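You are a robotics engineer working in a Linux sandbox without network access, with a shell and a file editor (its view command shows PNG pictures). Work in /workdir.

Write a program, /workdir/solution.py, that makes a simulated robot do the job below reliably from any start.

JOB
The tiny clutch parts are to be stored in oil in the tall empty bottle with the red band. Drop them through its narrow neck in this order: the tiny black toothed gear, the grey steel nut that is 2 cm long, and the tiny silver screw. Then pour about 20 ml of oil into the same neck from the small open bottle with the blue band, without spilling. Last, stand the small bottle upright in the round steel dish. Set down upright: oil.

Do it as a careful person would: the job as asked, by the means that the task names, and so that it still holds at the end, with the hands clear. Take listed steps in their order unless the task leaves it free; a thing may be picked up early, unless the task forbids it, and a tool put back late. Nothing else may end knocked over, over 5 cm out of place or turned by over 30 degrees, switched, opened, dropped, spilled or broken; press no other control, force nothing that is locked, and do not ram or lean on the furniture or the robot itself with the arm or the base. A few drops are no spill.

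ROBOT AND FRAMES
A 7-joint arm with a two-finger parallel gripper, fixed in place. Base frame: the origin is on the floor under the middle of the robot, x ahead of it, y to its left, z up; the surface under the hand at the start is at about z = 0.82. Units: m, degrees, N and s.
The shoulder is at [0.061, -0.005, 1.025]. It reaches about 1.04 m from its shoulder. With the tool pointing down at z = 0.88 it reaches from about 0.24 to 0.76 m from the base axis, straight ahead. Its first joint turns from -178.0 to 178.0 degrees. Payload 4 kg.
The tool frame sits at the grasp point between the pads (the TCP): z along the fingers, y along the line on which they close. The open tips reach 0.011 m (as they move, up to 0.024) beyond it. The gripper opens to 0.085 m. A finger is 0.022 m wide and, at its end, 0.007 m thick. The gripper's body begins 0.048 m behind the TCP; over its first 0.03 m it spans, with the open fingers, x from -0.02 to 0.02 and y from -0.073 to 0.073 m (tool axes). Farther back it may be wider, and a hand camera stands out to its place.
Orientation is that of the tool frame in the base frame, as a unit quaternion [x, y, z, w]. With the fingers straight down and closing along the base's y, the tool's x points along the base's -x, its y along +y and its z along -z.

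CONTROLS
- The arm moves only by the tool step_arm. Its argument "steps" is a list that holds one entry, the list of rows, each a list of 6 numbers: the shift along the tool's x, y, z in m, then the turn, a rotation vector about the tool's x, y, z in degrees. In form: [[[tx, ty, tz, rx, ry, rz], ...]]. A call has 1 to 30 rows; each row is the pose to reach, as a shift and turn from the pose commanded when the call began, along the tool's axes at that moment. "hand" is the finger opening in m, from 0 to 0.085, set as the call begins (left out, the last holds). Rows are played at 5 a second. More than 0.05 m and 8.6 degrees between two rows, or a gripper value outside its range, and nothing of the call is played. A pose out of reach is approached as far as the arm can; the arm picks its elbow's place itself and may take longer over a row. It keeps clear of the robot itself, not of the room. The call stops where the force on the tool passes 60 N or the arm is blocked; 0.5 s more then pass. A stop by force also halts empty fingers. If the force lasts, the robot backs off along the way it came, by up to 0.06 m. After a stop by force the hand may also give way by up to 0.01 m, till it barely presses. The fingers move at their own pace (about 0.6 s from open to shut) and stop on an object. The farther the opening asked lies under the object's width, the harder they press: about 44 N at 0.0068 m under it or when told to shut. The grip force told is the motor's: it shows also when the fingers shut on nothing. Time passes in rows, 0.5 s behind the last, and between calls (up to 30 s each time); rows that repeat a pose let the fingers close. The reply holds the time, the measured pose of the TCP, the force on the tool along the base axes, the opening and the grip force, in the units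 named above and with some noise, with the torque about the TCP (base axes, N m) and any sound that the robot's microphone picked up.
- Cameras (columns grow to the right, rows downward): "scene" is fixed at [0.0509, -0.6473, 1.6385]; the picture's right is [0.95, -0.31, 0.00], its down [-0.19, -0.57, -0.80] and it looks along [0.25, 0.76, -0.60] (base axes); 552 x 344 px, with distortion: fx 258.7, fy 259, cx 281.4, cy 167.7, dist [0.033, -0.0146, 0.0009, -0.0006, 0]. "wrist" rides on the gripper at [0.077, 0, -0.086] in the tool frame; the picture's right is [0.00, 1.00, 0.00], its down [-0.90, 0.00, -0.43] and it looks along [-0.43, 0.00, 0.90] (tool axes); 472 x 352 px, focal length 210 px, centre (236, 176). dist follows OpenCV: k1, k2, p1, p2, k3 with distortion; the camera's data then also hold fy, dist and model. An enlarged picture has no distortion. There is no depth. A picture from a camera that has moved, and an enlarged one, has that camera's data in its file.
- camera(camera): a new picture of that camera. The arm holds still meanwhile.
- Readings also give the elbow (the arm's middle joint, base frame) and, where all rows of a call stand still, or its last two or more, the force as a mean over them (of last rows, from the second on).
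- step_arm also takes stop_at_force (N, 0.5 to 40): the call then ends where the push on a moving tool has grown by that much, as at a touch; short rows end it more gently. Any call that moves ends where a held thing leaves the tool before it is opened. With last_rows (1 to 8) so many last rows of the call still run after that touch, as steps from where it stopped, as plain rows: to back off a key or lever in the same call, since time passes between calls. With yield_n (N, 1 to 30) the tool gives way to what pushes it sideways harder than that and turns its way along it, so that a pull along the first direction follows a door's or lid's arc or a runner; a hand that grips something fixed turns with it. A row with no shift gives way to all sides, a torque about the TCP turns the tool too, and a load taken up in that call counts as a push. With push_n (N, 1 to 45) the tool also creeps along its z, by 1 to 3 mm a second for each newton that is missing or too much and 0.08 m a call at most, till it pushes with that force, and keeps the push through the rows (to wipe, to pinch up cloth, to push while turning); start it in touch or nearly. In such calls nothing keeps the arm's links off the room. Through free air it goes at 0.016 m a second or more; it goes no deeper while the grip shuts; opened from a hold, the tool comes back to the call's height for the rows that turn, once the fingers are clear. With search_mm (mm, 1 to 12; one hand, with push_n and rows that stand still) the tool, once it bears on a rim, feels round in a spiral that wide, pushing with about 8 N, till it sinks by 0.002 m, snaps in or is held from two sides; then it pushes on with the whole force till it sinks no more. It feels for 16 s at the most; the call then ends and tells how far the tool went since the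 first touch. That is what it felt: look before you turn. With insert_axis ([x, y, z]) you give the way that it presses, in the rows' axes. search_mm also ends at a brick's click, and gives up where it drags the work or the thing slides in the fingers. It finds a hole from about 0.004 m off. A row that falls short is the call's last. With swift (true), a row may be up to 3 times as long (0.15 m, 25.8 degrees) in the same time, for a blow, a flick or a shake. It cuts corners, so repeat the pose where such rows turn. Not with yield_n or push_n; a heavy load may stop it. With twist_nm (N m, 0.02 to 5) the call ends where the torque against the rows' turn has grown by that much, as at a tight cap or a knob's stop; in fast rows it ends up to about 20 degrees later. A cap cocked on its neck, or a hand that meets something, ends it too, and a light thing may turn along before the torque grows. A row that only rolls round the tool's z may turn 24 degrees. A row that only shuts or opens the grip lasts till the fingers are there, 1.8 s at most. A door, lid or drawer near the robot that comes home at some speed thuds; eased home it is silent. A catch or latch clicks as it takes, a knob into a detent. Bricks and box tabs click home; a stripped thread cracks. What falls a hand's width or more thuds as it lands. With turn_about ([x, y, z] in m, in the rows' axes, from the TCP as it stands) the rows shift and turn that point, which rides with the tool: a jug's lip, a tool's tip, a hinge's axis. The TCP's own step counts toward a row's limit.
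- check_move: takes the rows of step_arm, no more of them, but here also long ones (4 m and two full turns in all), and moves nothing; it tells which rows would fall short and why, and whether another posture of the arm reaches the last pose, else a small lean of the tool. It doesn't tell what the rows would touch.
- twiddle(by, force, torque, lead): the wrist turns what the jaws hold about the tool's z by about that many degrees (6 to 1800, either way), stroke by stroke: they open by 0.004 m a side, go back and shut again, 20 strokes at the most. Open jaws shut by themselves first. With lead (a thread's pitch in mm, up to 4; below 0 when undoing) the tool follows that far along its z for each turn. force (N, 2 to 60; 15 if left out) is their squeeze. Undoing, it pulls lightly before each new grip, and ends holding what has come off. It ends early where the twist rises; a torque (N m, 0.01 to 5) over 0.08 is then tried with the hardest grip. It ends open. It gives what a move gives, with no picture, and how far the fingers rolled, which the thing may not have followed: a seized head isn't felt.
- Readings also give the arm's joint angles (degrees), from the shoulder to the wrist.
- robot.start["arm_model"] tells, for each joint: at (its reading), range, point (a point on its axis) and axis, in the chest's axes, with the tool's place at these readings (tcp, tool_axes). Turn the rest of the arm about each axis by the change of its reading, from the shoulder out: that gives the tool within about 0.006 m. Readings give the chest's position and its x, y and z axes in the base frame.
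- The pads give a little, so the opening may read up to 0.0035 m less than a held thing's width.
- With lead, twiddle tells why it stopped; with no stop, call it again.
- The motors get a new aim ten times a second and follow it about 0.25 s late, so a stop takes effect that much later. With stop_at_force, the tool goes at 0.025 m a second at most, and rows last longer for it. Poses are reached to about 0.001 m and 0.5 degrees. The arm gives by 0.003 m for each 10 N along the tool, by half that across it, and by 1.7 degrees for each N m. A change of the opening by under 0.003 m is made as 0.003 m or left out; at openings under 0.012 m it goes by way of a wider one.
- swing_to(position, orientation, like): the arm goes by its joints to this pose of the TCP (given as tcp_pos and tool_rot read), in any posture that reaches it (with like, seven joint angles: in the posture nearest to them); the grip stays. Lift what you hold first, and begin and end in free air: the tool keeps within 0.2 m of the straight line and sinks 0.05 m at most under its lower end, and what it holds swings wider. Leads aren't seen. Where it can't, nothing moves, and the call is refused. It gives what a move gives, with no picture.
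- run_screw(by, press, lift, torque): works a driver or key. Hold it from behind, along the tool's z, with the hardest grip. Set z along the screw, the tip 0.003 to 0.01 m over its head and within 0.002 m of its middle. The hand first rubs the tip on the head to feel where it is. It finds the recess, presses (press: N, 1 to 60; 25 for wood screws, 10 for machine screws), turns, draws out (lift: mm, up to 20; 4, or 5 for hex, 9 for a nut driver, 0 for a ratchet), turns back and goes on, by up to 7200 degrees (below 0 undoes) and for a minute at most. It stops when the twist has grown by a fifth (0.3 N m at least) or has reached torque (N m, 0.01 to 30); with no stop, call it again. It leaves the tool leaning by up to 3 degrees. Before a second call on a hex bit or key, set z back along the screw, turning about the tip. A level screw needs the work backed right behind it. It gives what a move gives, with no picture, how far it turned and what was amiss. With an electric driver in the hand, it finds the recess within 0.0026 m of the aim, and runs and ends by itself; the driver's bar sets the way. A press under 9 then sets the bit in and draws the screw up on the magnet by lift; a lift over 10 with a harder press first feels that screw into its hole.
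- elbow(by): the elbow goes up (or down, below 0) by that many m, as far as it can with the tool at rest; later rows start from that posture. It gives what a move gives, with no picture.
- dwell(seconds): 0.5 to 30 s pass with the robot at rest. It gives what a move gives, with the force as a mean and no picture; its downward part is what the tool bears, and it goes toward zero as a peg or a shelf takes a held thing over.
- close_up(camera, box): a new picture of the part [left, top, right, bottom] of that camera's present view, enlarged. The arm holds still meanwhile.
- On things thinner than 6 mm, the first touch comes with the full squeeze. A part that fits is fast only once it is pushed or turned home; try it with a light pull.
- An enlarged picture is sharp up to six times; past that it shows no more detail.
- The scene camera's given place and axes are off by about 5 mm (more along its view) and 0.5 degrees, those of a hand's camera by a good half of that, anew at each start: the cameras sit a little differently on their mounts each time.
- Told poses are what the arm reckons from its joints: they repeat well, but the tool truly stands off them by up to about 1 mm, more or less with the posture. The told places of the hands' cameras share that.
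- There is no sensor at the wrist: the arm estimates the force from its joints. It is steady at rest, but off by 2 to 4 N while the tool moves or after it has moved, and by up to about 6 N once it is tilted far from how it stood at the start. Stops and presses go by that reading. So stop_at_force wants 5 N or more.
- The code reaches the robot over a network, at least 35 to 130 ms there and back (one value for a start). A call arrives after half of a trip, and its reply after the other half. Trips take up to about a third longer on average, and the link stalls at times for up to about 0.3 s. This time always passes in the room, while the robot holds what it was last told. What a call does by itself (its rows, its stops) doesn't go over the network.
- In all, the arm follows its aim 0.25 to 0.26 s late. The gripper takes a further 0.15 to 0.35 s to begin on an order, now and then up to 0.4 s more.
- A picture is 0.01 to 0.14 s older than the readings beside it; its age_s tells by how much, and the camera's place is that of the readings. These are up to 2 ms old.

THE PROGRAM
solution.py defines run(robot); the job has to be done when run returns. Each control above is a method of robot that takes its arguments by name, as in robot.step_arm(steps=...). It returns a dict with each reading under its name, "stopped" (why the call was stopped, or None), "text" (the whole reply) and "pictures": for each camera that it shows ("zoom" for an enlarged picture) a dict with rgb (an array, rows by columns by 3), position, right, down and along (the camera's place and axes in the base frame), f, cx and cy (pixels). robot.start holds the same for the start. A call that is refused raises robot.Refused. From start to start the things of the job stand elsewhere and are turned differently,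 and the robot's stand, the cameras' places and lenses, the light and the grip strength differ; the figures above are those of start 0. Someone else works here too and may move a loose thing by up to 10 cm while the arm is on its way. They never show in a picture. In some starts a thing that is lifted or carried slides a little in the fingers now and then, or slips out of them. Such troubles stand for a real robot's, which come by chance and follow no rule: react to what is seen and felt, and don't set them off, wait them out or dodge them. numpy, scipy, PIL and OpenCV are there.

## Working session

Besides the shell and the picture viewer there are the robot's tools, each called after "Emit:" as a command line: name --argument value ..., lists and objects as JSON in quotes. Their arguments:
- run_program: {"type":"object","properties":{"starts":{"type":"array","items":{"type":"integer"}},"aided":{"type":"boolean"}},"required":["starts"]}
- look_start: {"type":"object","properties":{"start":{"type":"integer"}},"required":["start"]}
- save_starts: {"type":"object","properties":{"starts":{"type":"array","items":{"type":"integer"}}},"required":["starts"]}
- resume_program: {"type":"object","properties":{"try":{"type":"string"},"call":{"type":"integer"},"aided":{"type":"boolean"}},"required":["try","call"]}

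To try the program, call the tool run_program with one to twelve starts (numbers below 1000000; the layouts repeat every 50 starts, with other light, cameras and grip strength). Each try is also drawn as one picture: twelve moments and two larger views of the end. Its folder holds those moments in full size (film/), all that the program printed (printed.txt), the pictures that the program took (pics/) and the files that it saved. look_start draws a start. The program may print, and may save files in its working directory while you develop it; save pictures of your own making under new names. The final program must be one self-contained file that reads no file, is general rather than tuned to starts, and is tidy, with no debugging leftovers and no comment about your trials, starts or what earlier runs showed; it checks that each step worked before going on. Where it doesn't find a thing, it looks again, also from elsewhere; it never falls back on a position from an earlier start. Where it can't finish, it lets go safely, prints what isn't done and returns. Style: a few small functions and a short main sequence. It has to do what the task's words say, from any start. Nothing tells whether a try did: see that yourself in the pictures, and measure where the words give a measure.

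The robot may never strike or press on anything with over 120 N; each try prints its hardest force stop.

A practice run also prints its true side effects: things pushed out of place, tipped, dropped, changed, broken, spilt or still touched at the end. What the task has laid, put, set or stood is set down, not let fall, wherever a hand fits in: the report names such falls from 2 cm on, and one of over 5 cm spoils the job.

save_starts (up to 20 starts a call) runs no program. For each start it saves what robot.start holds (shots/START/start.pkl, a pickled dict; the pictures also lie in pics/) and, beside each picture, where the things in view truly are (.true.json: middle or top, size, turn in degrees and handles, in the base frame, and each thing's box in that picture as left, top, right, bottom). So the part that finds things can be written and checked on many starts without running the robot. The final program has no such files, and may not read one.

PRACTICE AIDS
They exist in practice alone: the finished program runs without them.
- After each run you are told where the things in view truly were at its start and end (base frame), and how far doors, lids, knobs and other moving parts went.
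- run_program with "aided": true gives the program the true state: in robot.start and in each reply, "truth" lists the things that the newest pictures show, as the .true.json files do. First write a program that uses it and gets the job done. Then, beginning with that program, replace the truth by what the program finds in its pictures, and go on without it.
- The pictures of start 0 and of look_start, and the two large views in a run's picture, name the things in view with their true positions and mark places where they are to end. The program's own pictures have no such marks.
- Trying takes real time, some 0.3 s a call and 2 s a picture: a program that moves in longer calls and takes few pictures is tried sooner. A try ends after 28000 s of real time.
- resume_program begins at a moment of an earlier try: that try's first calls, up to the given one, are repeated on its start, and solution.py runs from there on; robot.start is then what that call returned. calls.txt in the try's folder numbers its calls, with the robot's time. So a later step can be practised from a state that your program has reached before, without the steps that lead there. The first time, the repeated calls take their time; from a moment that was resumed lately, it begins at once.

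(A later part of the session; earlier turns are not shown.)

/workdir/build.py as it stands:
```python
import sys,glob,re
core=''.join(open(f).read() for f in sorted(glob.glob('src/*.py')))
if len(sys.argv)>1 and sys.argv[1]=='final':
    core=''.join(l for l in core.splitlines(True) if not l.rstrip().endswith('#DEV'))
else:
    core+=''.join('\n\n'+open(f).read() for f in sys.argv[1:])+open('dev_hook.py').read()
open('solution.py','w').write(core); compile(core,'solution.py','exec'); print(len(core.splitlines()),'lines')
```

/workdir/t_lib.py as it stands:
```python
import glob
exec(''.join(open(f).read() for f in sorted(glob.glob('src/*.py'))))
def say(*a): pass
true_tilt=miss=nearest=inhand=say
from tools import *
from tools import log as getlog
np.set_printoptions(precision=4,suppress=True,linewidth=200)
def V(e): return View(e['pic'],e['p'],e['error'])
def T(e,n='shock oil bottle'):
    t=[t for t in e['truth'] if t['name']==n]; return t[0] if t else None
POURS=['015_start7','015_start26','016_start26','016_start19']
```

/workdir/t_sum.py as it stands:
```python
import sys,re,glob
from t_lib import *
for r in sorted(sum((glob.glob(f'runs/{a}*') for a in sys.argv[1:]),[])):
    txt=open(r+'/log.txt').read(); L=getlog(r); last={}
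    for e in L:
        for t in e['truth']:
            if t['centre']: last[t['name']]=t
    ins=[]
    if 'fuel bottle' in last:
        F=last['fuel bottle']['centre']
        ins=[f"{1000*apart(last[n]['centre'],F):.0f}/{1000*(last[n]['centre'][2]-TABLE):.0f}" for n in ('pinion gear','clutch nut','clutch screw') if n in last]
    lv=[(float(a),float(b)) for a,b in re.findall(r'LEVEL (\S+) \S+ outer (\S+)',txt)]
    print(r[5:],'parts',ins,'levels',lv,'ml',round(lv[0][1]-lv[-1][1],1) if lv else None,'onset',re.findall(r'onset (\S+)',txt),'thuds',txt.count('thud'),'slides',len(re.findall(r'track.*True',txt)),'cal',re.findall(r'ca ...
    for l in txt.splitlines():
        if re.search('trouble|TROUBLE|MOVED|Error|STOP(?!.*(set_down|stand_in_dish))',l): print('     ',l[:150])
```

Emit:
run_program --starts '[40,131,132,134,135,136,138,139]' --aided true

```text
start 40: the program ran to its end; ended at 188 s after 152 calls; force stops 0; side effects: spilled 19 ml or g; oil bottle is still touched; something was spilt; picture: runs/045_start40/film.png
truly, at the start (base frame, m): fuel bottle middle [0.333, 0.001, 0.904], turned 151.0 degrees; clutch nut middle [0.619, 0.154, 0.83], turned -80.0 degrees; shock oil bottle middle [0.391, 0.444, 0.864], turned -26.0 degrees; steel parts dish middle [0.525, -0.233, 0.832], turned 84.0 degrees
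truly, at the end (base frame, m): fuel bottle middle [0.333, 0.001, 0.904], turned 151.0 degrees; clutch nut middle [0.619, 0.154, 0.83], turned -80.0 degrees; shock oil bottle middle [0.256, -0.264, 1.083], turned -65.0 degrees; steel parts dish middle [0.525, -0.233, 0.832], turned 84.0 degrees
truly, parts that move: front left steering knuckle turns from -18 (shut) to 18 (open) degrees: -0 at the start, -0 to -0 on the way, -0 at the end; front belt pulley turns from 0 (shut) to 360 (open) degrees: 1.4 at the start, 1.4 to 1.4 on the way, 1.4 at the end; front left tie rod turns from -20 (shut) to 20 (open) degrees: 0 at the start, 0 to 0 on the way, 0 at the end; front left suspension arm turns from 0 (shut) to 4 (open) degrees: -0 at the start, -0 to -0 on the way, -0 at the end; rear belt pulley turns from 0 (shut) to 360 (open) degrees: 1.9 at the start, 1.9 to 1.9 on the way, 1.9 at the end; rear left suspension arm turns from 0 (shut) to 4 (open) degrees: -0 at the start, -0 to -0 on the way, -0 at the end; brake lever turns from 0 (shut) to 25 (open) degrees: -0 at the start, -0 to -0 on the way, -0 at the end; sanding arm turns from 0 (shut) to 18 (open) degrees: -0 at the start, -0 to -0 on the way, -0 at the end

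start 131: the program ran to its end; ended at 158 s after 159 calls; force stops 0; side effects: spilled 21 ml or g; oil bottle is still touched; something was spilt; picture: runs/045_start131/film.png
truly, at the start (base frame, m): fuel bottle middle [0.38, -0.154, 0.904], turned -176.0 degrees; shock oil bottle middle [0.494, 0.203, 0.864], turned -169.0 degrees; steel parts dish middle [0.553, -0.333, 0.832], turned 58.0 degrees; front foam wheel middle [0.616, 0.223, 0.85], turned -57.0 degrees; front left suspension arm middle [0.652, 0.239, 0.841], turned to -0.0 degrees (shut 0.0, open 4.0); exhaust coupler middle [0.655, 0.165, 0.833], turned -90.0 degrees; front belt pulley middle [0.671, 0.187, 0.842], turned to 1.4 degrees (shut 0.0, open 360.0); exhaust coupler middle [0.667, 0.15, 0.833], turned -90.0 degrees; exhaust coupler middle [0.681, 0.133, 0.833], turned -90.0 degrees
truly, at the end (base frame, m): pinion gear middle [0.654, 0.089, 0.824], turned -90.0 degrees; fuel bottle middle [0.38, -0.154, 0.904], turned -176.0 degrees; clutch nut middle [0.669, 0.104, 0.83], turned -80.0 degrees; shock oil bottle middle [0.437, 0.115, 1.087], turned 123.0 degrees; steel parts dish middle [0.553, -0.333, 0.832], turned 58.0 degrees; front foam wheel middle [0.616, 0.223, 0.85], turned -57.0 degrees; exhaust coupler middle [0.681, 0.133, 0.833], turned -90.0 degrees; clutch shoe middle [0.669, 0.072, 0.822], turned -54.0 degrees; clutch shoe middle [0.667, 0.046, 0.822], turned -51.0 degrees; battery box lid middle [0.718, 0.16, 0.86], turned -57.0 degrees; flywheel middle [0.695, 0.096, 0.826], turned -54.0 degrees; clutch bell middle [0.722, 0.058, 0.833], turned -90.0 degrees; model car middle [0.741, 0.178, 0.88], turned -57.0 degrees; fuel tank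 middle [0.75, 0.183, 0.861], turned -57.0 degrees; rear belt pulley middle [0.767, 0.057, 0.852], turned to 1.9 degrees (shut 0.0, open 360.0); rear foam wheel middle [0.759, 0.004, 0.85], turned -57.0 degrees
truly, parts that move: front left suspension arm turns from 0 (shut) to 4 (open) degrees: -0 at the start, -0 to -0 on the way, -0 at the end; front belt pulley turns from 0 (shut) to 360 (open) degrees: 1.4 at the start, 1.4 to 1.4 on the way, 1.4 at the end; rear belt pulley turns from 0 (shut) to 360 (open) degrees: 1.9 at the start, 1.9 to 1.9 on the way, 1.9 at the end; tank lid turns from 0 (shut) to 85 (open) degrees: -0 at the start, -0 to -0 on the way, -0 at the end; rear left suspension arm turns from 0 (shut) to 4 (open) degrees: -0 at the start, -0 to -0 on the way, -0 at the end; bench scale tare button slides from 0 (shut) to 2 (open) mm: -0 at the start, -0 to -0 on the way, -0 at the end; front right suspension arm turns from 0 (shut) to 4 (open) degrees: -0 at the start, -0 to -0 on the way, -0 at the end; front left tie rod turns from -20 (shut) to 20 (open) degrees: 0 at the start, 0 to 0 on the way, 0 at the end

start 132: the program ran to its end; ended at 164 s after 148 calls; force stops 0; side effects: spilled 18 ml or g; oil bottle is still touched; something was spilt; picture: runs/045_start132/film.png
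truly, at the start (base frame, m): fuel bottle middle [0.351, 0.148, 0.904], turned 94.0 degrees; shock oil bottle middle [0.365, 0.337, 0.864], turned -60.0 degrees; steel parts dish middle [0.545, -0.183, 0.832], turned -56.0 degrees
truly, at the end (base frame, m): fuel bottle middle [0.351, 0.148, 0.904], turned 94.0 degrees; shock oil bottle middle [0.169, 0.353, 1.087], turned -97.0 degrees; steel parts dish middle [0.545, -0.183, 0.832], turned -56.0 degrees
truly, parts that move: front left suspension arm turns from 0 (shut) to 4 (open) degrees: -0 at the start, -0 to -0 on the way, -0 at the end; rear belt pulley turns from 0 (shut) to 360 (open) degrees: 1.9 at the start, 1.9 to 1.9 on the way, 1.9 at the end; tank lid turns from 0 (shut) to 85 (open) degrees: -0 at the start, -0 to -0 on the way, -0 at the end; rear left suspension arm turns from 0 (shut) to 4 (open) degrees: -0 at the start, -0 to -0 on the way, -0 at the end; bench scale tare button slides from 0 (shut) to 2 (open) mm: -0 at the start, -0 to -0 on the way, -0 at the end; front right suspension arm turns from 0 (shut) to 4 (open) degrees: -0 at the start, -0 to -0 on the way, -0 at the end

start 134: the program ran to its end; ended at 169 s after 159 calls; force stops 0; side effects: spilled 20 ml or g; oil bottle is still touched; something was spilt; picture: runs/045_start134/film.png
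truly, at the start (base frame, m): fuel bottle middle [0.468, 0.123, 0.904], turned -155.0 degrees; shock oil bottle middle [0.295, 0.178, 0.864], turned 98.0 degrees; steel parts dish middle [0.581, -0.247, 0.832], turned -93.0 degrees
truly, at the end (base frame, m): fuel bottle middle [0.468, 0.123, 0.904], turned -155.0 degrees; shock oil bottle middle [0.334, 0.363, 1.087], turned 77.0 degrees; steel parts dish middle [0.581, -0.247, 0.832], turned -93.0 degrees; front foam wheel middle [0.616, 0.273, 0.85], turned -57.0 degrees; front left suspension arm middle [0.652, 0.289, 0.841], turned to -0.0 degrees (shut 0.0, open 4.0); exhaust coupler middle [0.655, 0.215, 0.833], turned -90.0 degrees; front belt pulley middle [0.671, 0.237, 0.842], turned to 1.4 degrees (shut 0.0, open 360.0); exhaust coupler middle [0.668, 0.2, 0.833], turned -90.0 degrees
truly, parts that move: front belt pulley turns from 0 (shut) to 360 (open) degrees: 1.4 at the start, 1.4 to 1.4 on the way, 1.4 at the end; front left suspension arm turns from 0 (shut) to 4 (open) degrees: -0 at the start, -0 to -0 on the way, -0 at the end; tank lid turns from 0 (shut) to 85 (open) degrees: -0 at the start, -0 to -0 on the way, -0 at the end; rear belt pulley turns from 0 (shut) to 360 (open) degrees: 1.9 at the start, 1.9 to 1.9 on the way, 1.9 at the end; rear left suspension arm turns from 0 (shut) to 4 (open) degrees: -0 at the start, -0 to -0 on the way, -0 at the end; bench scale tare button slides from 0 (shut) to 2 (open) mm: -0 at the start, -0 to -0 on the way, -0 at the end; front right suspension arm turns from 0 (shut) to 4 (open) degrees: -0 at the start, -0 to -0 on the way, -0 at the end; front right steering knuckle turns from -18 (shut) to 18 (open) degrees: -0 at the start, -0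 to -0 on the way, -0 at the end

start 135: the program ran to its end; ended at 168 s after 159 calls; force stops 0; side effects: spilled 22 ml or g; oil bottle is still touched; something was spilt; picture: runs/045_start135/film.png
truly, at the start (base frame, m): fuel bottle middle [0.537, 0.168, 0.904], turned 129.0 degrees; shock oil bottle middle [0.358, 0.393, 0.864], turned 16.0 degrees; steel parts dish middle [0.598, -0.287, 0.832], turned 78.0 degrees
truly, at the end (base frame, m): fuel bottle middle [0.537, 0.168, 0.904], turned 129.0 degrees; shock oil bottle middle [0.346, 0.37, 1.08], turned -25.0 degrees; steel parts dish middle [0.598, -0.287, 0.832], turned 78.0 degrees; front foam wheel middle [0.666, 0.273, 0.85], turned -57.0 degrees; front left suspension arm middle [0.702, 0.289, 0.841], turned to -0.0 degrees (shut 0.0, open 4.0)
truly, parts that move: front belt pulley turns from 0 (shut) to 360 (open) degrees: 1.4 at the start, 1.4 to 1.4 on the way, 1.4 at the end; front left suspension arm turns from 0 (shut) to 4 (open) degrees: -0 at the start, -0 to -0 on the way, -0 at the end; tank lid turns from 0 (shut) to 85 (open) degrees: -0 at the start, -0 to -0 on the way, -0 at the end; rear belt pulley turns from 0 (shut) to 360 (open) degrees: 1.9 at the start, 1.9 to 1.9 on the way, 1.9 at the end; rear left suspension arm turns from 0 (shut) to 4 (open) degrees: -0 at the start, -0 to -0 on the way, -0 at the end; bench scale tare button slides from 0 (shut) to 2 (open) mm: -0 at the start, -0 to -0 on the way, -0 at the end; front right suspension arm turns from 0 (shut) to 4 (open) degrees: -0 at the start, -0 to -0 on the way, -0 at the end; front right steering knuckle turns from -18 (shut) to 18 (open) degrees: -0 at the start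, -0 to -0 on the way, -0 at the end

start 136: the program ran to its end; ended at 156 s after 151 calls; force stops 0; side effects: spilled 20 ml or g; oil bottle is still touched; something was spilt; picture: runs/045_start136/film.png
truly, at the start (base frame, m): fuel bottle middle [0.339, 0.148, 0.904], turned -48.0 degrees; shock oil bottle middle [0.384, 0.007, 0.864], turned 139.0 degrees; steel parts dish middle [0.549, -0.17, 0.832], turned 140.0 degrees; front foam wheel middle [0.616, 0.223, 0.85], turned -57.0 degrees; front left suspension arm middle [0.652, 0.239, 0.841], turned to -0.0 degrees (shut 0.0, open 4.0); exhaust coupler middle [0.655, 0.165, 0.833], turned -90.0 degrees; front belt pulley middle [0.671, 0.187, 0.842], turned to 1.4 degrees (shut 0.0, open 360.0)
truly, at the end (base frame, m): pinion gear middle [0.654, 0.089, 0.824], turned -90.0 degrees; fuel bottle middle [0.339, 0.148, 0.904], turned -48.0 degrees; clutch nut middle [0.669, 0.104, 0.83], turned -80.0 degrees; shock oil bottle middle [0.402, -0.119, 1.085], turned 175.0 degrees; steel parts dish middle [0.549, -0.17, 0.832], turned 140.0 degrees; nitro engine middle [0.702, -0.137, 0.865], turned -110.0 degrees; clutch shoe middle [0.667, 0.046, 0.822], turned -51.0 degrees; clutch shoe middle [0.669, 0.072, 0.822], turned -54.0 degrees; wheel nut middle [0.752, 0.0, 0.85], turned -57.0 degrees; clutch bell middle [0.722, 0.058, 0.833], turned -90.0 degrees; rear foam wheel middle [0.759, 0.004, 0.85], turned -57.0 degrees; flywheel middle [0.695, 0.096, 0.826], turned -54.0 degrees; exhaust coupler middle [0.681, 0.133, 0.833], turned -90.0 degrees; exhaust coupler middle [0.667, 0.15, 0.833], turned -90.0 degrees; exhaust coupler middle [0.655, 0.165, 0.833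], turned -90.0 degrees
truly, parts that move: front left suspension arm turns from 0 (shut) to 4 (open) degrees: -0 at the start, -0 to -0 on the way, -0 at the end; front belt pulley turns from 0 (shut) to 360 (open) degrees: 1.4 at the start, 1.4 to 1.4 on the way, 1.4 at the end; tank lid turns from 0 (shut) to 85 (open) degrees: -0 at the start, -0 to -0 on the way, -0 at the end; rear belt pulley turns from 0 (shut) to 360 (open) degrees: 1.9 at the start, 1.9 to 1.9 on the way, 1.9 at the end; rear left suspension arm turns from 0 (shut) to 4 (open) degrees: -0 at the start, -0 to -0 on the way, -0 at the end; brake lever turns from 0 (shut) to 25 (open) degrees: -0 at the start, -0 to -0 on the way, -0 at the end

start 138: the program ran to its end; ended at 176 s after 165 calls; force stops 0; side effects: spilled 21 ml or g; oil bottle is still touched; something was spilt; picture: runs/045_start138/film.png
truly, at the start (base frame, m): fuel bottle middle [0.381, 0.094, 0.904], turned -147.0 degrees; shock oil bottle middle [0.47, 0.279, 0.864], turned -57.0 degrees; steel parts dish middle [0.619, -0.251, 0.832], turned 84.0 degrees
truly, at the end (base frame, m): fuel bottle middle [0.381, 0.094, 0.904], turned -147.0 degrees; shock oil bottle middle [0.241, 0.331, 1.086], turned -92.0 degrees; steel parts dish middle [0.619, -0.251, 0.832], turned 84.0 degrees; front foam wheel middle [0.616, 0.223, 0.85], turned -57.0 degrees
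truly, parts that move: front belt pulley turns from 0 (shut) to 360 (open) degrees: 1.4 at the start, 1.4 to 1.4 on the way, 1.4 at the end; front left suspension arm turns from 0 (shut) to 4 (open) degrees: -0 at the start, -0 to -0 on the way, -0 at the end; tank lid turns from 0 (shut) to 85 (open) degrees: -0 at the start, -0 to -0 on the way, -0 at the end; rear belt pulley turns from 0 (shut) to 360 (open) degrees: 1.9 at the start, 1.9 to 1.9 on the way, 1.9 at the end; rear left suspension arm turns from 0 (shut) to 4 (open) degrees: -0 at the start, -0 to -0 on the way, -0 at the end; brake lever turns from 0 (shut) to 25 (open) degrees: -0 at the start, -0 to -0 on the way, -0 at the end; front right suspension arm turns from 0 (shut) to 4 (open) degrees: -0 at the start, -0 to -0 on the way, -0 at the end; bench scale tare button slides from 0 (shut) to 2 (open) mm: -0 at the start, -0 to -0 on the way, -0 at the end

start 139: the program ran to its end; ended at 170 s after 151 calls; force stops 0; side effects: spilled 21 ml or g; oil bottle is still touched; something was spilt; picture: runs/045_start139/film.png
truly, at the start (base frame, m): fuel bottle middle [0.336, -0.194, 0.904], turned 178.0 degrees; shock oil bottle middle [0.429, -0.099, 0.864], turned -174.0 degrees; steel parts dish middle [0.574, -0.405, 0.832], turned -70.0 degrees
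truly, at the end (base frame, m): fuel bottle middle [0.336, -0.194, 0.904], turned 178.0 degrees; shock oil bottle middle [0.433, 0.062, 1.087], turned 148.0 degrees; steel parts dish middle [0.574, -0.405, 0.832], turned -70.0 degrees; front foam wheel middle [0.616, 0.173, 0.85], turned -57.0 degrees; exhaust coupler middle [0.655, 0.115, 0.833], turned -90.0 degrees; exhaust coupler middle [0.667, 0.1, 0.833], turned -90.0 degrees; front left suspension arm middle [0.652, 0.189, 0.841], turned to -0.0 degrees (shut 0.0, open 4.0); exhaust coupler middle [0.681, 0.083, 0.833], turned -90.0 degrees; clutch shoe middle [0.669, 0.022, 0.822], turned -54.0 degrees; clutch shoe middle [0.667, -0.004, 0.822], turned -51.0 degrees; battery box lid middle [0.717, 0.11, 0.86], turned -57.0 degrees; cup washer middle [0.683, 0.001, 0.821], turned -90.0 degrees; flywheel middle [0.695, 0.046, 0.826], turned -54.0 degrees; thrust ring middle [0.692, -0.016, 0.821], turned -90.0 degrees; clutch bell middle [0.722, 0.008, 0.833], turned -90.0 degrees; tank lid middle [0.751, 0.145, 0.877], turned to -0.0 degrees (shut 0.0, open 85.0)
truly, parts that move: tank lid turns from 0 (shut) to 85 (open) degrees: -0 at the start, -0 to -0 on the way, -0 at the end; rear belt pulley turns from 0 (shut) to 360 (open) degrees: 1.9 at the start, 1.9 to 1.9 on the way, 1.9 at the end; front left suspension arm turns from 0 (shut) to 4 (open) degrees: -0 at the start, -0 to -0 on the way, -0 at the end; rear left suspension arm turns from 0 (shut) to 4 (open) degrees: -0 at the start, -0 to -0 on the way, -0 at the end; front left steering knuckle turns from -18 (shut) to 18 (open) degrees: -0 at the start, -0 to -0 on the way, -0 at the end; front belt pulley turns from 0 (shut) to 360 (open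) degrees: 1.4 at the start, 1.4 to 1.4 on the way, 1.4 at the end
```

```bash
cd /workdir && for r in 40:19 131:21 132:18 134:20 135:22 136:20 138:21 139:21; do s=${r%:*}; echo -n "$r  "; grep -E "LEVEL" runs/045_start$s/log.txt | awk '{printf "%s/%s ",$2,$5}'; grep -E "blue|onset" runs/045_start$s/log.txt | tail -6 | awk '{printf "%s ",$2}'; echo "slides $(grep -c 'track.*True' runs/045_start$s/log.txt)"; done
```

```text
40:19  51/51 33.25/33.25 0.4809 0.4425 0.3898 -0.7125 76 0.4104 slides 1
131:21  40.5/40.5 16.5/48.75 0.4123 0.4553 0.3184 -0.9722 84 0.3894 slides 0
132:18  50.25/50.25 34.25/34.25 0.5699 0.5731 0.5415 -0.2659 76 0.4672 slides 0
134:20  42.25/46.25 20.75/48.75 0.3527 0.3315 0.274 -0.5628 83 0.2765 slides 1
135:22  45.5/45.5 23/51.75 0.6363 0.637 0.2064 -0.5195 81 0.4926 slides 3
136:20  43.5/43.5 24.5/24.5 0.4862 0.4897 0.403 -0.6481 81 0.4504 slides 1
138:21  41.75/41.75 22.75/22.75 0.6481 0.6127 0.6122 -0.6099 83 0.5065 slides 0
139:21  47.75/47.75 29.25/48 0.5919 0.5763 0.1487 -0.7791 79 0.4824 slides 0
```

```bash
cd /workdir && python build.py
```

```text
1035 lines
```

Emit:
run_program --starts '[160,161,162,163,164,165,166,167,168,169,170,171]' --aided true

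```text
start 160: the program ran to its end; ended at 345 s after 255 calls; force stops 0; side effects: none; picture: runs/046_start160/film.png
truly, at the start (base frame, m): fuel bottle middle [0.401, -0.172, 0.904], turned 14.0 degrees; shock oil bottle middle [0.344, 0.355, 0.864], turned -71.0 degrees; steel parts dish middle [0.58, -0.18, 0.832], turned -90.0 degrees
truly, at the end (base frame, m): fuel bottle middle [0.401, -0.172, 0.904], turned 14.0 degrees; shock oil bottle middle [0.579, -0.179, 0.868], turned -142.0 degrees; steel parts dish middle [0.58, -0.18, 0.832], turned -90.0 degrees; nitro engine middle [0.702, -0.137, 0.865], turned -110.0 degrees; clutch shoe middle [0.667, 0.046, 0.822], turned -51.0 degrees; thrust ring middle [0.692, 0.034, 0.821], turned -90.0 degrees; cup washer middle [0.683, 0.051, 0.821], turned -90.0 degrees; rear foam wheel middle [0.759, 0.004, 0.85], turned -57.0 degrees; clutch shoe middle [0.669, 0.072, 0.822], turned -54.0 degrees; clutch bell middle [0.722, 0.058, 0.833], turned -90.0 degrees; flywheel middle [0.695, 0.096, 0.826], turned -54.0 degrees; rear belt pulley middle [0.767, 0.057, 0.852], turned to 1.9 degrees (shut 0.0, open 360.0); rear left suspension arm middle [0.783, 0.021, 0.839], turned to -0.0 degrees (shut 0.0, open 4.0); exhaust coupler middle [0.681, 0.133, 0.833], turned -90.0 degrees; exhaust coupler middle [0.667, 0.15, 0.833], turned -90.0 degrees; exhaust coupler middle [0.655, 0.165, 0.833], turned -90.0 degrees
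truly, parts that move: rear belt pulley turns from 0 (shut) to 360 (open) degrees: 1.9 at the start, 1.9 to 1.9 on the way, 1.9 at the end; front belt pulley turns from 0 (shut) to 360 (open) degrees: 1.4 at the start, 1.4 to 1.4 on the way, 1.4 at the end; rear left suspension arm turns from 0 (shut) to 4 (open) degrees: -0 at the start, -0 to -0 on the way, -0 at the end; brake lever turns from 0 (shut) to 25 (open) degrees: -0 at the start, -0 to -0 on the way, -0 at the end; spur gear turns from 0 (shut) to 360 (open) degrees: 1.9 at the start, 1.9 to 1.9 on the way, 1.9 at the end; tank lid turns from 0 (shut) to 85 (open) degrees: -0 at the start, -0 to -0 on the way, -0 at the end; rear right suspension arm turns from 0 (shut) to 4 (open) degrees: -0 at the start, -0 to -0 on the way, -0 at the end; front left suspension arm turns from 0 (shut) to 4 (open) degrees: -0 at the start, -0 to -0 on the way, -0 at the end

start 161: the program ran to its end; ended at 363 s after 275 calls; force stops 0; side effects: none; picture: runs/046_start161/film.png
truly, at the start (base frame, m): fuel bottle middle [0.488, -0.168, 0.904], turned 96.0 degrees; shock oil bottle middle [0.403, 0.164, 0.864], turned 30.0 degrees; steel parts dish middle [0.519, -0.348, 0.832], turned -153.0 degrees
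truly, at the end (base frame, m): fuel bottle middle [0.488, -0.169, 0.904], turned 96.0 degrees; shock oil bottle middle [0.515, -0.349, 0.868], turned -29.0 degrees; steel parts dish middle [0.519, -0.348, 0.832], turned -153.0 degrees; nitro engine middle [0.652, -0.187, 0.865], turned -110.0 degrees; bench scale tare button middle [0.644, -0.52, 0.839], slid to -0.0 (shut 0.0, open 0.002); bench scale middle [0.73, -0.465, 0.829], turned -90.0 degrees; clutch shoe middle [0.617, -0.004, 0.822], turned -51.0 degrees; thrust ring middle [0.642, -0.016, 0.821], turned -90.0 degrees; rear foam wheel middle [0.709, -0.046, 0.85], turned -57.0 degrees; clutch shoe middle [0.619, 0.022, 0.822], turned -54.0 degrees; clutch bell middle [0.672, 0.008, 0.833], turned -90.0 degrees
truly, parts that move: front belt pulley turns from 0 (shut) to 360 (open) degrees: 1.4 at the start, 1.4 to 1.4 on the way, 1.4 at the end; front left suspension arm turns from 0 (shut) to 4 (open) degrees: -0 at the start, -0 to -0 on the way, -0 at the end; tank lid turns from 0 (shut) to 85 (open) degrees: -0 at the start, -0 to -0 on the way, -0 at the end; bench scale tare button slides from 0 (shut) to 2 (open) mm: -0 at the start, -0 to -0 on the way, -0 at the end; front right suspension arm turns from 0 (shut) to 4 (open) degrees: -0 at the start, -0 to -0 on the way, -0 at the end; rear belt pulley turns from 0 (shut) to 360 (open) degrees: 1.9 at the start, 1.9 to 1.9 on the way, 1.9 at the end; brake lever turns from 0 (shut) to 25 (open) degrees: -0 at the start, -0 to -0 on the way, -0 at the end; front left steering knuckle turns from -18 (shut) to 18 (open) degrees: -0 at the start, -0 to -0 on the way, -0 at the end

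start 162: the program ran to its end; ended at 359 s after 269 calls; force stops 0; side effects: none; picture: runs/046_start162/film.png
truly, at the start (base frame, m): fuel bottle middle [0.352, 0.08, 0.904], turned -107.0 degrees; shock oil bottle middle [0.412, 0.254, 0.864], turned 12.0 degrees; steel parts dish middle [0.569, -0.237, 0.832], turned 176.0 degrees
truly, at the end (base frame, m): fuel bottle middle [0.352, 0.08, 0.904], turned -107.0 degrees; shock oil bottle middle [0.57, -0.238, 0.868], turned -48.0 degrees; steel parts dish middle [0.569, -0.237, 0.832], turned 176.0 degrees; nitro engine middle [0.702, -0.137, 0.865], turned -110.0 degrees; clutch shoe middle [0.667, 0.046, 0.822], turned -51.0 degrees; thrust ring middle [0.692, 0.034, 0.821], turned -90.0 degrees; rear foam wheel middle [0.759, 0.004, 0.85], turned -57.0 degrees; cup washer middle [0.683, 0.051, 0.821], turned -90.0 degrees; clutch shoe middle [0.669, 0.072, 0.822], turned -54.0 degrees; rear left suspension arm middle [0.783, 0.021, 0.839], turned to -0.0 degrees (shut 0.0, open 4.0); rear belt pulley middle [0.767, 0.057, 0.852], turned to 1.9 degrees (shut 0.0, open 360.0)
truly, parts that move: front belt pulley turns from 0 (shut) to 360 (open) degrees: 1.4 at the start, 1.4 to 1.4 on the way, 1.4 at the end; front left suspension arm turns from 0 (shut) to 4 (open) degrees: -0 at the start, -0 to -0 on the way, -0 at the end; rear belt pulley turns from 0 (shut) to 360 (open) degrees: 1.9 at the start, 1.9 to 1.9 on the way, 1.9 at the end; rear left suspension arm turns from 0 (shut) to 4 (open) degrees: -0 at the start, -0 to -0 on the way, -0 at the end; brake lever turns from 0 (shut) to 25 (open) degrees: -0 at the start, -0 to -0 on the way, -0 at the end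; front right suspension arm turns from 0 (shut) to 4 (open) degrees: -0 at the start, -0 to -0 on the way, -0 at the end; tank lid turns from 0 (shut) to 85 (open) degrees: -0 at the start, -0 to -0 on the way, -0 at the end; front left steering knuckle turns from -18 (shut) to 18 (open) degrees: -0 at the start, -0 to -0 on the way, -0 at the end

start 163: the program ran to its end; ended at 448 s after 316 calls; force stops 0; side effects: none; picture: runs/046_start163/film.png
truly, at the start (base frame, m): fuel bottle middle [0.418, -0.019, 0.904], turned 91.0 degrees; shock oil bottle middle [0.521, 0.064, 0.864], turned 102.0 degrees; steel parts dish middle [0.591, -0.271, 0.832], turned -46.0 degrees
truly, at the end (base frame, m): fuel bottle middle [0.418, -0.019, 0.904], turned 91.0 degrees; shock oil bottle middle [0.591, -0.268, 0.868], turned 64.0 degrees; steel parts dish middle [0.591, -0.271, 0.832], turned -46.0 degrees; nitro engine middle [0.752, -0.187, 0.865], turned -110.0 degrees; clutch shoe middle [0.717, -0.004, 0.822], turned -51.0 degrees; thrust ring middle [0.742, -0.016, 0.821], turned -90.0 degrees; cup washer middle [0.733, 0.001, 0.821], turned -90.0 degrees; clutch shoe middle [0.719, 0.022, 0.822], turned -54.0 degrees; rear foam wheel middle [0.809, -0.046, 0.85], turned -57.0 degrees; bench scale tare button middle [0.744, -0.52, 0.839], slid to -0.0 (shut 0.0, open 0.002); rear left suspension arm middle [0.833, -0.029, 0.839], turned to -0.0 degrees (shut 0.0, open 4.0); bench scale middle [0.83, -0.465, 0.829], turned -90.0 degrees
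truly, parts that move: front belt pulley turns from 0 (shut) to 360 (open) degrees: 1.4 at the start, 1.4 to 1.4 on the way, 1.4 at the end; front left suspension arm turns from 0 (shut) to 4 (open) degrees: -0 at the start, -0 to -0 on the way, -0 at the end; tank lid turns from 0 (shut) to 85 (open) degrees: -0 at the start, -0 to -0 on the way, -0 at the end; rear belt pulley turns from 0 (shut) to 360 (open) degrees: 1.9 at the start, 1.9 to 1.9 on the way, 1.9 at the end; front left steering knuckle turns from -18 (shut) to 18 (open) degrees: -0 at the start, -0 to -0 on the way, -0 at the end; bench scale tare button slides from 0 (shut) to 2 (open) mm: -0 at the start, -0 to -0 on the way, -0 at the end; rear left suspension arm turns from 0 (shut) to 4 (open) degrees: -0 at the start, -0 to -0 on the way, -0 at the end; front left axle turns from 0 (shut) to 360 (open) degrees: -1 at the start, -1 to -1 on the way, -1 at the end

start 164: the program ran to its end; ended at 353 s after 268 calls; force stops 0; side effects: none; picture: runs/046_start164/film.png
truly, at the start (base frame, m): fuel bottle middle [0.298, -0.006, 0.904], turned 25.0 degrees; shock oil bottle middle [0.465, 0.199, 0.864], turned -163.0 degrees; steel parts dish middle [0.503, -0.384, 0.832], turned 71.0 degrees
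truly, at the end (base frame, m): fuel bottle middle [0.298, -0.005, 0.904], turned 24.0 degrees; shock oil bottle middle [0.504, -0.384, 0.868], turned 130.0 degrees; steel parts dish middle [0.503, -0.384, 0.832], turned 71.0 degrees; nitro engine middle [0.652, -0.187, 0.865], turned -110.0 degrees; bench scale middle [0.73, -0.465, 0.829], turned -90.0 degrees; clutch shoe middle [0.617, -0.004, 0.822], turned -51.0 degrees; rear foam wheel middle [0.709, -0.046, 0.85], turned -57.0 degrees; thrust ring middle [0.642, -0.016, 0.821], turned -90.0 degrees
truly, parts that move: front left suspension arm turns from 0 (shut) to 4 (open) degrees: -0 at the start, -0 to -0 on the way, -0 at the end; front belt pulley turns from 0 (shut) to 360 (open) degrees: 1.4 at the start, 1.4 to 1.4 on the way, 1.4 at the end; tank lid turns from 0 (shut) to 85 (open) degrees: -0 at the start, -0 to -0 on the way, -0 at the end; front left steering knuckle turns from -18 (shut) to 18 (open) degrees: -0 at the start, -0 to -0 on the way, -0 at the end; front left tie rod turns from -20 (shut) to 20 (open) degrees: 0 at the start, 0 to 0 on the way, 0 at the end; front left axle turns from 0 (shut) to 360 (open) degrees: -1 at the start, -1 to -1 on the way, -1 at the end; front right suspension arm turns from 0 (shut) to 4 (open) degrees: -0 at the start, -0 to -0 on the way, -0 at the end; rear belt pulley turns from 0 (shut) to 360 (open) degrees: 1.9 at the start, 1.9 to 1.9 on the way, 1.9 at the end

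start 165: the program ran to its end; ended at 333 s after 267 calls; force stops 0; side effects: none; picture: runs/046_start165/film.png
truly, at the start (base frame, m): fuel bottle middle [0.422, 0.015, 0.904], turned 68.0 degrees; shock oil bottle middle [0.312, 0.025, 0.864], turned 154.0 degrees; steel parts dish middle [0.56, -0.209, 0.832], turned -24.0 degrees
truly, at the end (base frame, m): fuel bottle middle [0.422, 0.015, 0.904], turned 68.0 degrees; shock oil bottle middle [0.56, -0.209, 0.868], turned 156.0 degrees; steel parts dish middle [0.56, -0.209, 0.832], turned -24.0 degrees; nitro engine middle [0.702, -0.137, 0.865], turned -110.0 degrees; clutch shoe middle [0.667, 0.046, 0.822], turned -51.0 degrees; thrust ring middle [0.692, 0.034, 0.821], turned -90.0 degrees; cup washer middle [0.683, 0.051, 0.821], turned -90.0 degrees; rear foam wheel middle [0.759, 0.004, 0.85], turned -57.0 degrees; clutch shoe middle [0.669, 0.072, 0.822], turned -54.0 degrees; clutch bell middle [0.722, 0.058, 0.833], turned -90.0 degrees; flywheel middle [0.695, 0.096, 0.826], turned -54.0 degrees; rear left suspension arm middle [0.783, 0.021, 0.839], turned to -0.0 degrees (shut 0.0, open 4.0); bench scale tare button middle [0.694, -0.47, 0.839], slid to -0.0 (shut 0.0, open 0.002); bench scale middle [0.78, -0.415, 0.829], turned -90.0 degrees
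truly, parts that move: front belt pulley turns from 0 (shut) to 360 (open) degrees: 1.4 at the start, 1.4 to 1.4 on the way, 1.4 at the end; front left suspension arm turns from 0 (shut) to 4 (open) degrees: -0 at the start, -0 to -0 on the way, -0 at the end; rear belt pulley turns from 0 (shut) to 360 (open) degrees: 1.9 at the start, 1.9 to 1.9 on the way, 1.9 at the end; tank lid turns from 0 (shut) to 85 (open) degrees: -0 at the start, -0 to -0 on the way, -0 at the end; rear left suspension arm turns from 0 (shut) to 4 (open) degrees: -0 at the start, -0 to -0 on the way, -0 at the end; bench scale tare button slides from 0 (shut) to 2 (open) mm: -0 at the start, -0 to -0 on the way, -0 at the end; front left steering knuckle turns from -18 (shut) to 18 (open) degrees: -0 at the start, -0 to -0 on the way, -0 at the end; front left tie rod turns from -20 (shut) to 20 (open) degrees: 0 at the start, 0 to 0 on the way, 0 at the end

start 166: the program ran to its end; ended at 364 s after 273 calls; force stops 0; side effects: none; picture: runs/046_start166/film.png
truly, at the start (base frame, m): fuel bottle middle [0.374, 0.027, 0.904], turned 27.0 degrees; shock oil bottle middle [0.434, 0.261, 0.864], turned 89.0 degrees; steel parts dish middle [0.55, -0.272, 0.832], turned 55.0 degrees
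truly, at the end (base frame, m): fuel bottle middle [0.374, 0.028, 0.904], turned 27.0 degrees; shock oil bottle middle [0.551, -0.272, 0.868], turned 24.0 degrees; steel parts dish middle [0.55, -0.272, 0.832], turned 55.0 degrees; nitro engine middle [0.702, -0.087, 0.865], turned -110.0 degrees; bench scale middle [0.78, -0.365, 0.829], turned -90.0 degrees; rear foam wheel middle [0.759, 0.054, 0.85], turned -57.0 degrees
truly, parts that move: front belt pulley turns from 0 (shut) to 360 (open) degrees: 1.4 at the start, 1.4 to 1.4 on the way, 1.4 at the end; front left suspension arm turns from 0 (shut) to 4 (open) degrees: -0 at the start, -0 to -0 on the way, -0 at the end; rear belt pulley turns from 0 (shut) to 360 (open) degrees: 1.9 at the start, 1.9 to 1.9 on the way, 1.9 at the end; rear left suspension arm turns from 0 (shut) to 4 (open) degrees: -0 at the start, -0 to -0 on the way, -0 at the end; brake lever turns from 0 (shut) to 25 (open) degrees: -0 at the start, -0 to -0 on the way, -0 at the end; tank lid turns from 0 (shut) to 85 (open) degrees: -0 at the start, -0 to -0 on the way, -0 at the end; front right suspension arm turns from 0 (shut) to 4 (open) degrees: -0 at the start, -0 to -0 on the way, -0 at the end; bench scale tare button slides from 0 (shut) to 2 (open) mm: -0 at the start, -0 to -0 on the way, -0 at the end

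start 167: the program ran to its end; ended at 363 s after 272 calls; force stops 0; side effects: none; picture: runs/046_start167/film.png
truly, at the start (base frame, m): fuel bottle middle [0.499, -0.183, 0.904], turned 166.0 degrees; shock oil bottle middle [0.423, 0.351, 0.864], turned -16.0 degrees; steel parts dish middle [0.568, -0.371, 0.832], turned 113.0 degrees; front foam wheel middle [0.616, 0.223, 0.85], turned -57.0 degrees; front left suspension arm middle [0.652, 0.239, 0.841], turned to -0.0 degrees (shut 0.0, open 4.0)
truly, at the end (base frame, m): fuel bottle middle [0.499, -0.183, 0.904], turned 166.0 degrees; shock oil bottle middle [0.567, -0.371, 0.868], turned -86.0 degrees; steel parts dish middle [0.568, -0.371, 0.832], turned 113.0 degrees; bench scale tare button middle [0.694, -0.47, 0.839], slid to -0.0 (shut 0.0, open 0.002); nitro engine middle [0.702, -0.137, 0.865], turned -110.0 degrees; bench scale middle [0.78, -0.415, 0.829], turned -90.0 degrees; shop rag middle [0.662, -0.617, 0.823], its own corners [[0.558, -0.519, 0.823], [0.563, -0.716, 0.823], [0.761, -0.712, 0.824], [0.756, -0.515, 0.823]], 100% lying open; tyre sander switch middle [0.916, -0.375, 0.888], slid to 0.0 (shut 0.0, open 0.012)
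truly, parts that move: front left suspension arm turns from 0 (shut) to 4 (open) degrees: -0 at the start, -0 to -0 on the way, -0 at the end; rear belt pulley turns from 0 (shut) to 360 (open) degrees: 1.9 at the start, 1.9 to 1.9 on the way, 1.9 at the end; rear left suspension arm turns from 0 (shut) to 4 (open) degrees: -0 at the start, -0 to -0 on the way, -0 at the end; bench scale tare button slides from 0 (shut) to 2 (open) mm: -0 at the start, -0 to -0 on the way, -0 at the end; front belt pulley turns from 0 (shut) to 360 (open) degrees: 1.4 at the start, 1.4 to 1.4 on the way, 1.4 at the end; brake lever turns from 0 (shut) to 25 (open) degrees: -0 at the start, -0 to -0 on the way, -0 at the end; front right suspension arm turns from 0 (shut) to 4 (open) degrees: -0 at the start, -0 to -0 on the way, -0 at the end; front right steering knuckle turns from -18 (shut) to 18 (open) degrees: -0 at the start, -0 to -0 on the way, -0 at the end

start 168: the program ran to its end; ended at 370 s after 260 calls; force stops 0; side effects: none; picture: runs/046_start168/film.png
truly, at the start (base frame, m): fuel bottle middle [0.436, -0.22, 0.904], turned 96.0 degrees; shock oil bottle middle [0.446, 0.184, 0.864], turned 118.0 degrees; steel parts dish middle [0.548, -0.158, 0.832], turned -85.0 degrees
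truly, at the end (base frame, m): fuel bottle middle [0.436, -0.22, 0.904], turned 96.0 degrees; shock oil bottle middle [0.545, -0.157, 0.868], turned -35.0 degrees; steel parts dish middle [0.548, -0.158, 0.832], turned -85.0 degrees; nitro engine middle [0.702, -0.137, 0.865], turned -110.0 degrees; clutch shoe middle [0.667, 0.046, 0.822], turned -51.0 degrees; thrust ring middle [0.692, 0.034, 0.821], turned -90.0 degrees; cup washer middle [0.683, 0.051, 0.821], turned -90.0 degrees; clutch shoe middle [0.669, 0.072, 0.822], turned -54.0 degrees; rear foam wheel middle [0.759, 0.004, 0.85], turned -57.0 degrees; clutch bell middle [0.722, 0.058, 0.833], turned -90.0 degrees; flywheel middle [0.695, 0.096, 0.826], turned -54.0 degrees; rear left suspension arm middle [0.783, 0.021, 0.839], turned to -0.0 degrees (shut 0.0, open 4.0); exhaust coupler middle [0.655, 0.165, 0.833], turned -90.0 degrees; battery box lid middle [0.718, 0.16, 0.86], turned -57.0 degrees; front foam wheel middle [0.616, 0.223, 0.85], turned -57.0 degrees
truly, parts that move: rear belt pulley turns from 0 (shut) to 360 (open) degrees: 1.9 at the start, 1.9 to 1.9 on the way, 1.9 at the end; rear left suspension arm turns from 0 (shut) to 4 (open) degrees: -0 at the start, -0 to -0 on the way, -0 at the end; brake lever turns from 0 (shut) to 25 (open) degrees: -0 at the start, -0 to -0 on the way, -0 at the end; tank lid turns from 0 (shut) to 85 (open) degrees: -0 at the start, -0 to -0 on the way, -0 at the end; bench scale tare button slides from 0 (shut) to 2 (open) mm: -0 at the start, -0 to -0 on the way, -0 at the end; front left suspension arm turns from 0 (shut) to 4 (open) degrees: -0 at the start, -0 to -0 on the way, -0 at the end; front belt pulley turns from 0 (shut) to 360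 (open) degrees: 1.4 at the start, 1.4 to 1.4 on the way, 1.4 at the end; front left steering knuckle turns from -18 (shut) to 18 (open) degrees: -0 at the start, -0 to -0 on the way, -0 at the end

start 169: the program ran to its end; ended at 530 s after 359 calls; force stops 0; side effects: none; picture: runs/046_start169/film.png
truly, at the start (base frame, m): fuel bottle middle [0.325, -0.114, 0.904], turned -145.0 degrees; shock oil bottle middle [0.445, 0.24, 0.864], turned 162.0 degrees; steel parts dish middle [0.528, -0.27, 0.832], turned -21.0 degrees
truly, at the end (base frame, m): fuel bottle middle [0.325, -0.114, 0.904], turned -145.0 degrees; shock oil bottle middle [0.529, -0.268, 0.868], turned 100.0 degrees; steel parts dish middle [0.528, -0.27, 0.832], turned -21.0 degrees; nitro engine middle [0.652, -0.137, 0.865], turned -110.0 degrees; clutch shoe middle [0.617, 0.046, 0.822], turned -51.0 degrees; bench scale middle [0.73, -0.415, 0.829], turned -90.0 degrees; thrust ring middle [0.642, 0.034, 0.821], turned -90.0 degrees; rear foam wheel middle [0.709, 0.004, 0.85], turned -57.0 degrees; cup washer middle [0.633, 0.051, 0.821], turned -90.0 degrees; clutch shoe middle [0.619, 0.072, 0.822], turned -54.0 degrees; clutch bell middle [0.672, 0.058, 0.833], turned -90.0 degrees; rear left suspension arm middle [0.733, 0.021, 0.839], turned to -0.0 degrees (shut 0.0, open 4.0); rear belt pulley middle [0.717, 0.057, 0.852], turned to 1.9 degrees (shut 0.0, open 360.0); flywheel middle [0.645, 0.096, 0.826], turned -54.0 degrees
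truly, parts that move: front belt pulley turns from 0 (shut) to 360 (open) degrees: 1.4 at the start, 1.4 to 1.4 on the way, 1.4 at the end; rear belt pulley turns from 0 (shut) to 360 (open) degrees: 1.9 at the start, 1.9 to 1.9 on the way, 1.9 at the end; front left suspension arm turns from 0 (shut) to 4 (open) degrees: -0 at the start, -0 to -0 on the way, -0 at the end; tank lid turns from 0 (shut) to 85 (open) degrees: -0 at the start, -0 to -0 on the way, -0 at the end; front right suspension arm turns from 0 (shut) to 4 (open) degrees: -0 at the start, -0 to -0 on the way, -0 at the end; brake lever turns from 0 (shut) to 25 (open) degrees: -0 at the start, -0 to -0 on the way, -0 at the end; rear left suspension arm turns from 0 (shut) to 4 (open) degrees: -0 at the start, -0 to -0 on the way, -0 at the end; bench scale tare button slides from 0 (shut) to 2 (open) mm: -0 at the start, -0 to -0 on the way, -0 at the end

start 170: the program ran to its end; ended at 414 s after 299 calls; force stops 0; side effects: none; picture: runs/046_start170/film.png
truly, at the start (base frame, m): fuel bottle middle [0.409, 0.092, 0.904], turned -46.0 degrees; shock oil bottle middle [0.571, 0.353, 0.864], turned 66.0 degrees; steel parts dish middle [0.592, -0.29, 0.832], turned 36.0 degrees
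truly, at the end (base frame, m): fuel bottle middle [0.409, 0.092, 0.904], turned -46.0 degrees; shock oil bottle middle [0.592, -0.289, 0.868], turned 3.0 degrees; steel parts dish middle [0.592, -0.29, 0.832], turned 36.0 degrees; nitro engine middle [0.752, -0.137, 0.865], turned -110.0 degrees; bench scale middle [0.83, -0.415, 0.829], turned -90.0 degrees; clutch shoe middle [0.717, 0.046, 0.822], turned -51.0 degrees
truly, parts that move: front belt pulley turns from 0 (shut) to 360 (open) degrees: 1.4 at the start, 1.4 to 1.4 on the way, 1.4 at the end; front left suspension arm turns from 0 (shut) to 4 (open) degrees: -0 at the start, -0 to -0 on the way, -0 at the end; tank lid turns from 0 (shut) to 85 (open) degrees: -0 at the start, -0 to -0 on the way, -0 at the end; rear belt pulley turns from 0 (shut) to 360 (open) degrees: 1.9 at the start, 1.9 to 1.9 on the way, 1.9 at the end; rear left suspension arm turns from 0 (shut) to 4 (open) degrees: -0 at the start, -0 to -0 on the way, -0 at the end; front right suspension arm turns from 0 (shut) to 4 (open) degrees: -0 at the start, -0 to -0 on the way, -0 at the end; front left steering knuckle turns from -18 (shut) to 18 (open) degrees: -0 at the start, -0 to -0 on the way, -0 at the end; front left tie rod turns from -20 (shut) to 20 (open) degrees: 0 at the start, 0 to 0 on the way, 0 at the end

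start 171: the program ran to its end; ended at 420 s after 286 calls; force stops 0; side effects: none; picture: runs/046_start171/film.png
truly, at the start (base frame, m): fuel bottle middle [0.436, -0.185, 0.904], turned -72.0 degrees; shock oil bottle middle [0.436, 0.354, 0.864], turned -64.0 degrees; steel parts dish middle [0.592, -0.298, 0.832], turned 146.0 degrees
truly, at the end (base frame, m): fuel bottle middle [0.436, -0.185, 0.904], turned -72.0 degrees; shock oil bottle middle [0.593, -0.301, 0.868], turned -139.0 degrees; steel parts dish middle [0.592, -0.298, 0.832], turned 146.0 degrees; nitro engine middle [0.752, -0.137, 0.865], turned -110.0 degrees; bench scale middle [0.83, -0.415, 0.829], turned -90.0 degrees; clutch shoe middle [0.717, 0.046, 0.822], turned -51.0 degrees; rear foam wheel middle [0.809, 0.004, 0.85], turned -57.0 degrees
truly, parts that move: rear belt pulley turns from 0 (shut) to 360 (open) degrees: 1.9 at the start, 1.9 to 1.9 on the way, 1.9 at the end; front belt pulley turns from 0 (shut) to 360 (open) degrees: 1.4 at the start, 1.4 to 1.4 on the way, 1.4 at the end; front left suspension arm turns from 0 (shut) to 4 (open) degrees: -0 at the start, -0 to -0 on the way, -0 at the end; front right suspension arm turns from 0 (shut) to 4 (open) degrees: -0 at the start, -0 to -0 on the way, -0 at the end; bench scale tare button slides from 0 (shut) to 2 (open) mm: -0 at the start, -0 to -0 on the way, -0 at the end; rear left suspension arm turns from 0 (shut) to 4 (open) degrees: -0 at the start, -0 to -0 on the way, -0 at the end; tank lid turns from 0 (shut) to 85 (open) degrees: -0 at the start, -0 to -0 on the way, -0 at the end; front right steering knuckle turns from -18 (shut) to 18 (open) degrees: -0 at the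 start, -0 to -0 on the way, -0 at the end
```

```bash
cd /workdir && python t_sum.py 046 | sed 's/levels \[\] ml None//' | cut -c1-150; grep -h "floor" runs/046*/log.txt | awk '{print $2}' | sort -n | head -4 | tr '\n' ' '; cat runs/046*/printed.txt | head; python t_check.py 046 | sed 's/before.*ML/ML/' | tr '\n' ';'
```

```text
046_start160 parts ['0/8', '18/8', '1/15']  onset ['76'] thuds 3 slides 0 cal ['0.1557 6'] end 255 344.7
046_start161 parts ['4/8', '15/8', '4/13']  onset ['82'] thuds 3 slides 0 cal ['0.09095 6'] end 275 362.8
        MOVED 112 pinion gear [0.489, -0.168, 0.828] [0.489, -0.165, 0.828]
046_start162 parts ['1/8', '12/14', '22/6']  onset ['80'] thuds 3 slides 0 cal ['0.09771 6'] end 269 358.8
046_start163 parts ['0/8', '1/23', '24/6']  onset ['80'] thuds 3 slides 2 cal ['0.108 6'] end 316 447.9
        STOP 159 play<rise<travel<drop<bring_over_neck stopped in row 4: the held thing left the tool; the commanded pose is  [0.6286, 0.066, 0.9428]
        trouble what the fingers held slipped out
        MOVED 162 clutch screw [0.63, 0.066, 0.822] [0.622, 0.076, 0.822]
046_start164 parts ['1/8', '16/8', '1/15']  onset ['78'] thuds 3 slides 0 cal ['0.09706 6'] end 268 352.7
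046_start165 parts ['14/8', '15/8', '23/6']  onset ['83'] thuds 3 slides 0 cal ['0.1276 6'] end 267 332.5
        MOVED 100 pinion gear [0.421, 0.016, 0.828] [0.418, 0.028, 0.828]
046_start166 parts ['1/8', '16/8', '1/15']  onset ['77'] thuds 3 slides 0 cal ['0.1153 6'] end 273 364.1
046_start167 parts ['0/8', '20/8', '1/15']  onset ['81'] thuds 3 slides 1 cal ['0.1128 6'] end 272 362.9
046_start168 parts ['1/8', '1/23', '9/6']  onset ['76'] thuds 3 slides 0 cal ['0.1802 6'] end 260 369.6
046_start169 parts ['1/8', '13/14', '21/6']  onset ['83'] thuds 4 slides 0 cal ['0.1103 6'] end 359 529.5
        STOP 66 play<travel<drop<bring_over_neck<store_part stopped in row 14: the held thing left the tool; the commanded pose is [0.401, -0.0888, 1.
        trouble what the fingers held slipped out
        MOVED 68 pinion gear [0.604, 0.089, 0.824] [0.427, -0.067, 0.824]
        STOP 200 play<rise<travel<drop<bring_over_neck stopped in row 4: the held thing left the tool; the commanded pose is  [0.5304, 0.1167, 0.9556]
        trouble what the fingers held slipped out
        MOVED 203 clutch screw [0.53, 0.116, 0.822] [0.552, 0.117, 0.822]
046_start170 parts ['0/8', '1/23', '25/6']  onset ['84'] thuds 2 slides 1 cal ['0.1021 6'] end 299 413.4
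046_start171 parts ['0/8', '23/14', '3/15']  onset ['77'] thuds 3 slides 1 cal ['0.1124 6'] end 286 419.8
0.08493 0.09096 0.09994 0.1038 046_start160 ML 18.8;046_start161 ML 23.0;046_start162 ML 18.2;046_start163 ML 22.0;046_start164 ML 20.3;046_start165 ML 20.7;046_start166 ML 20.1;046_start167 ML 19.9;046_start168 ML 19.7;046_start169 ML 22.9;046_start170 ML 19.6;046_start171 ML 21.7;mean 20.571624999999997 sd 1.4758933752843841;
```

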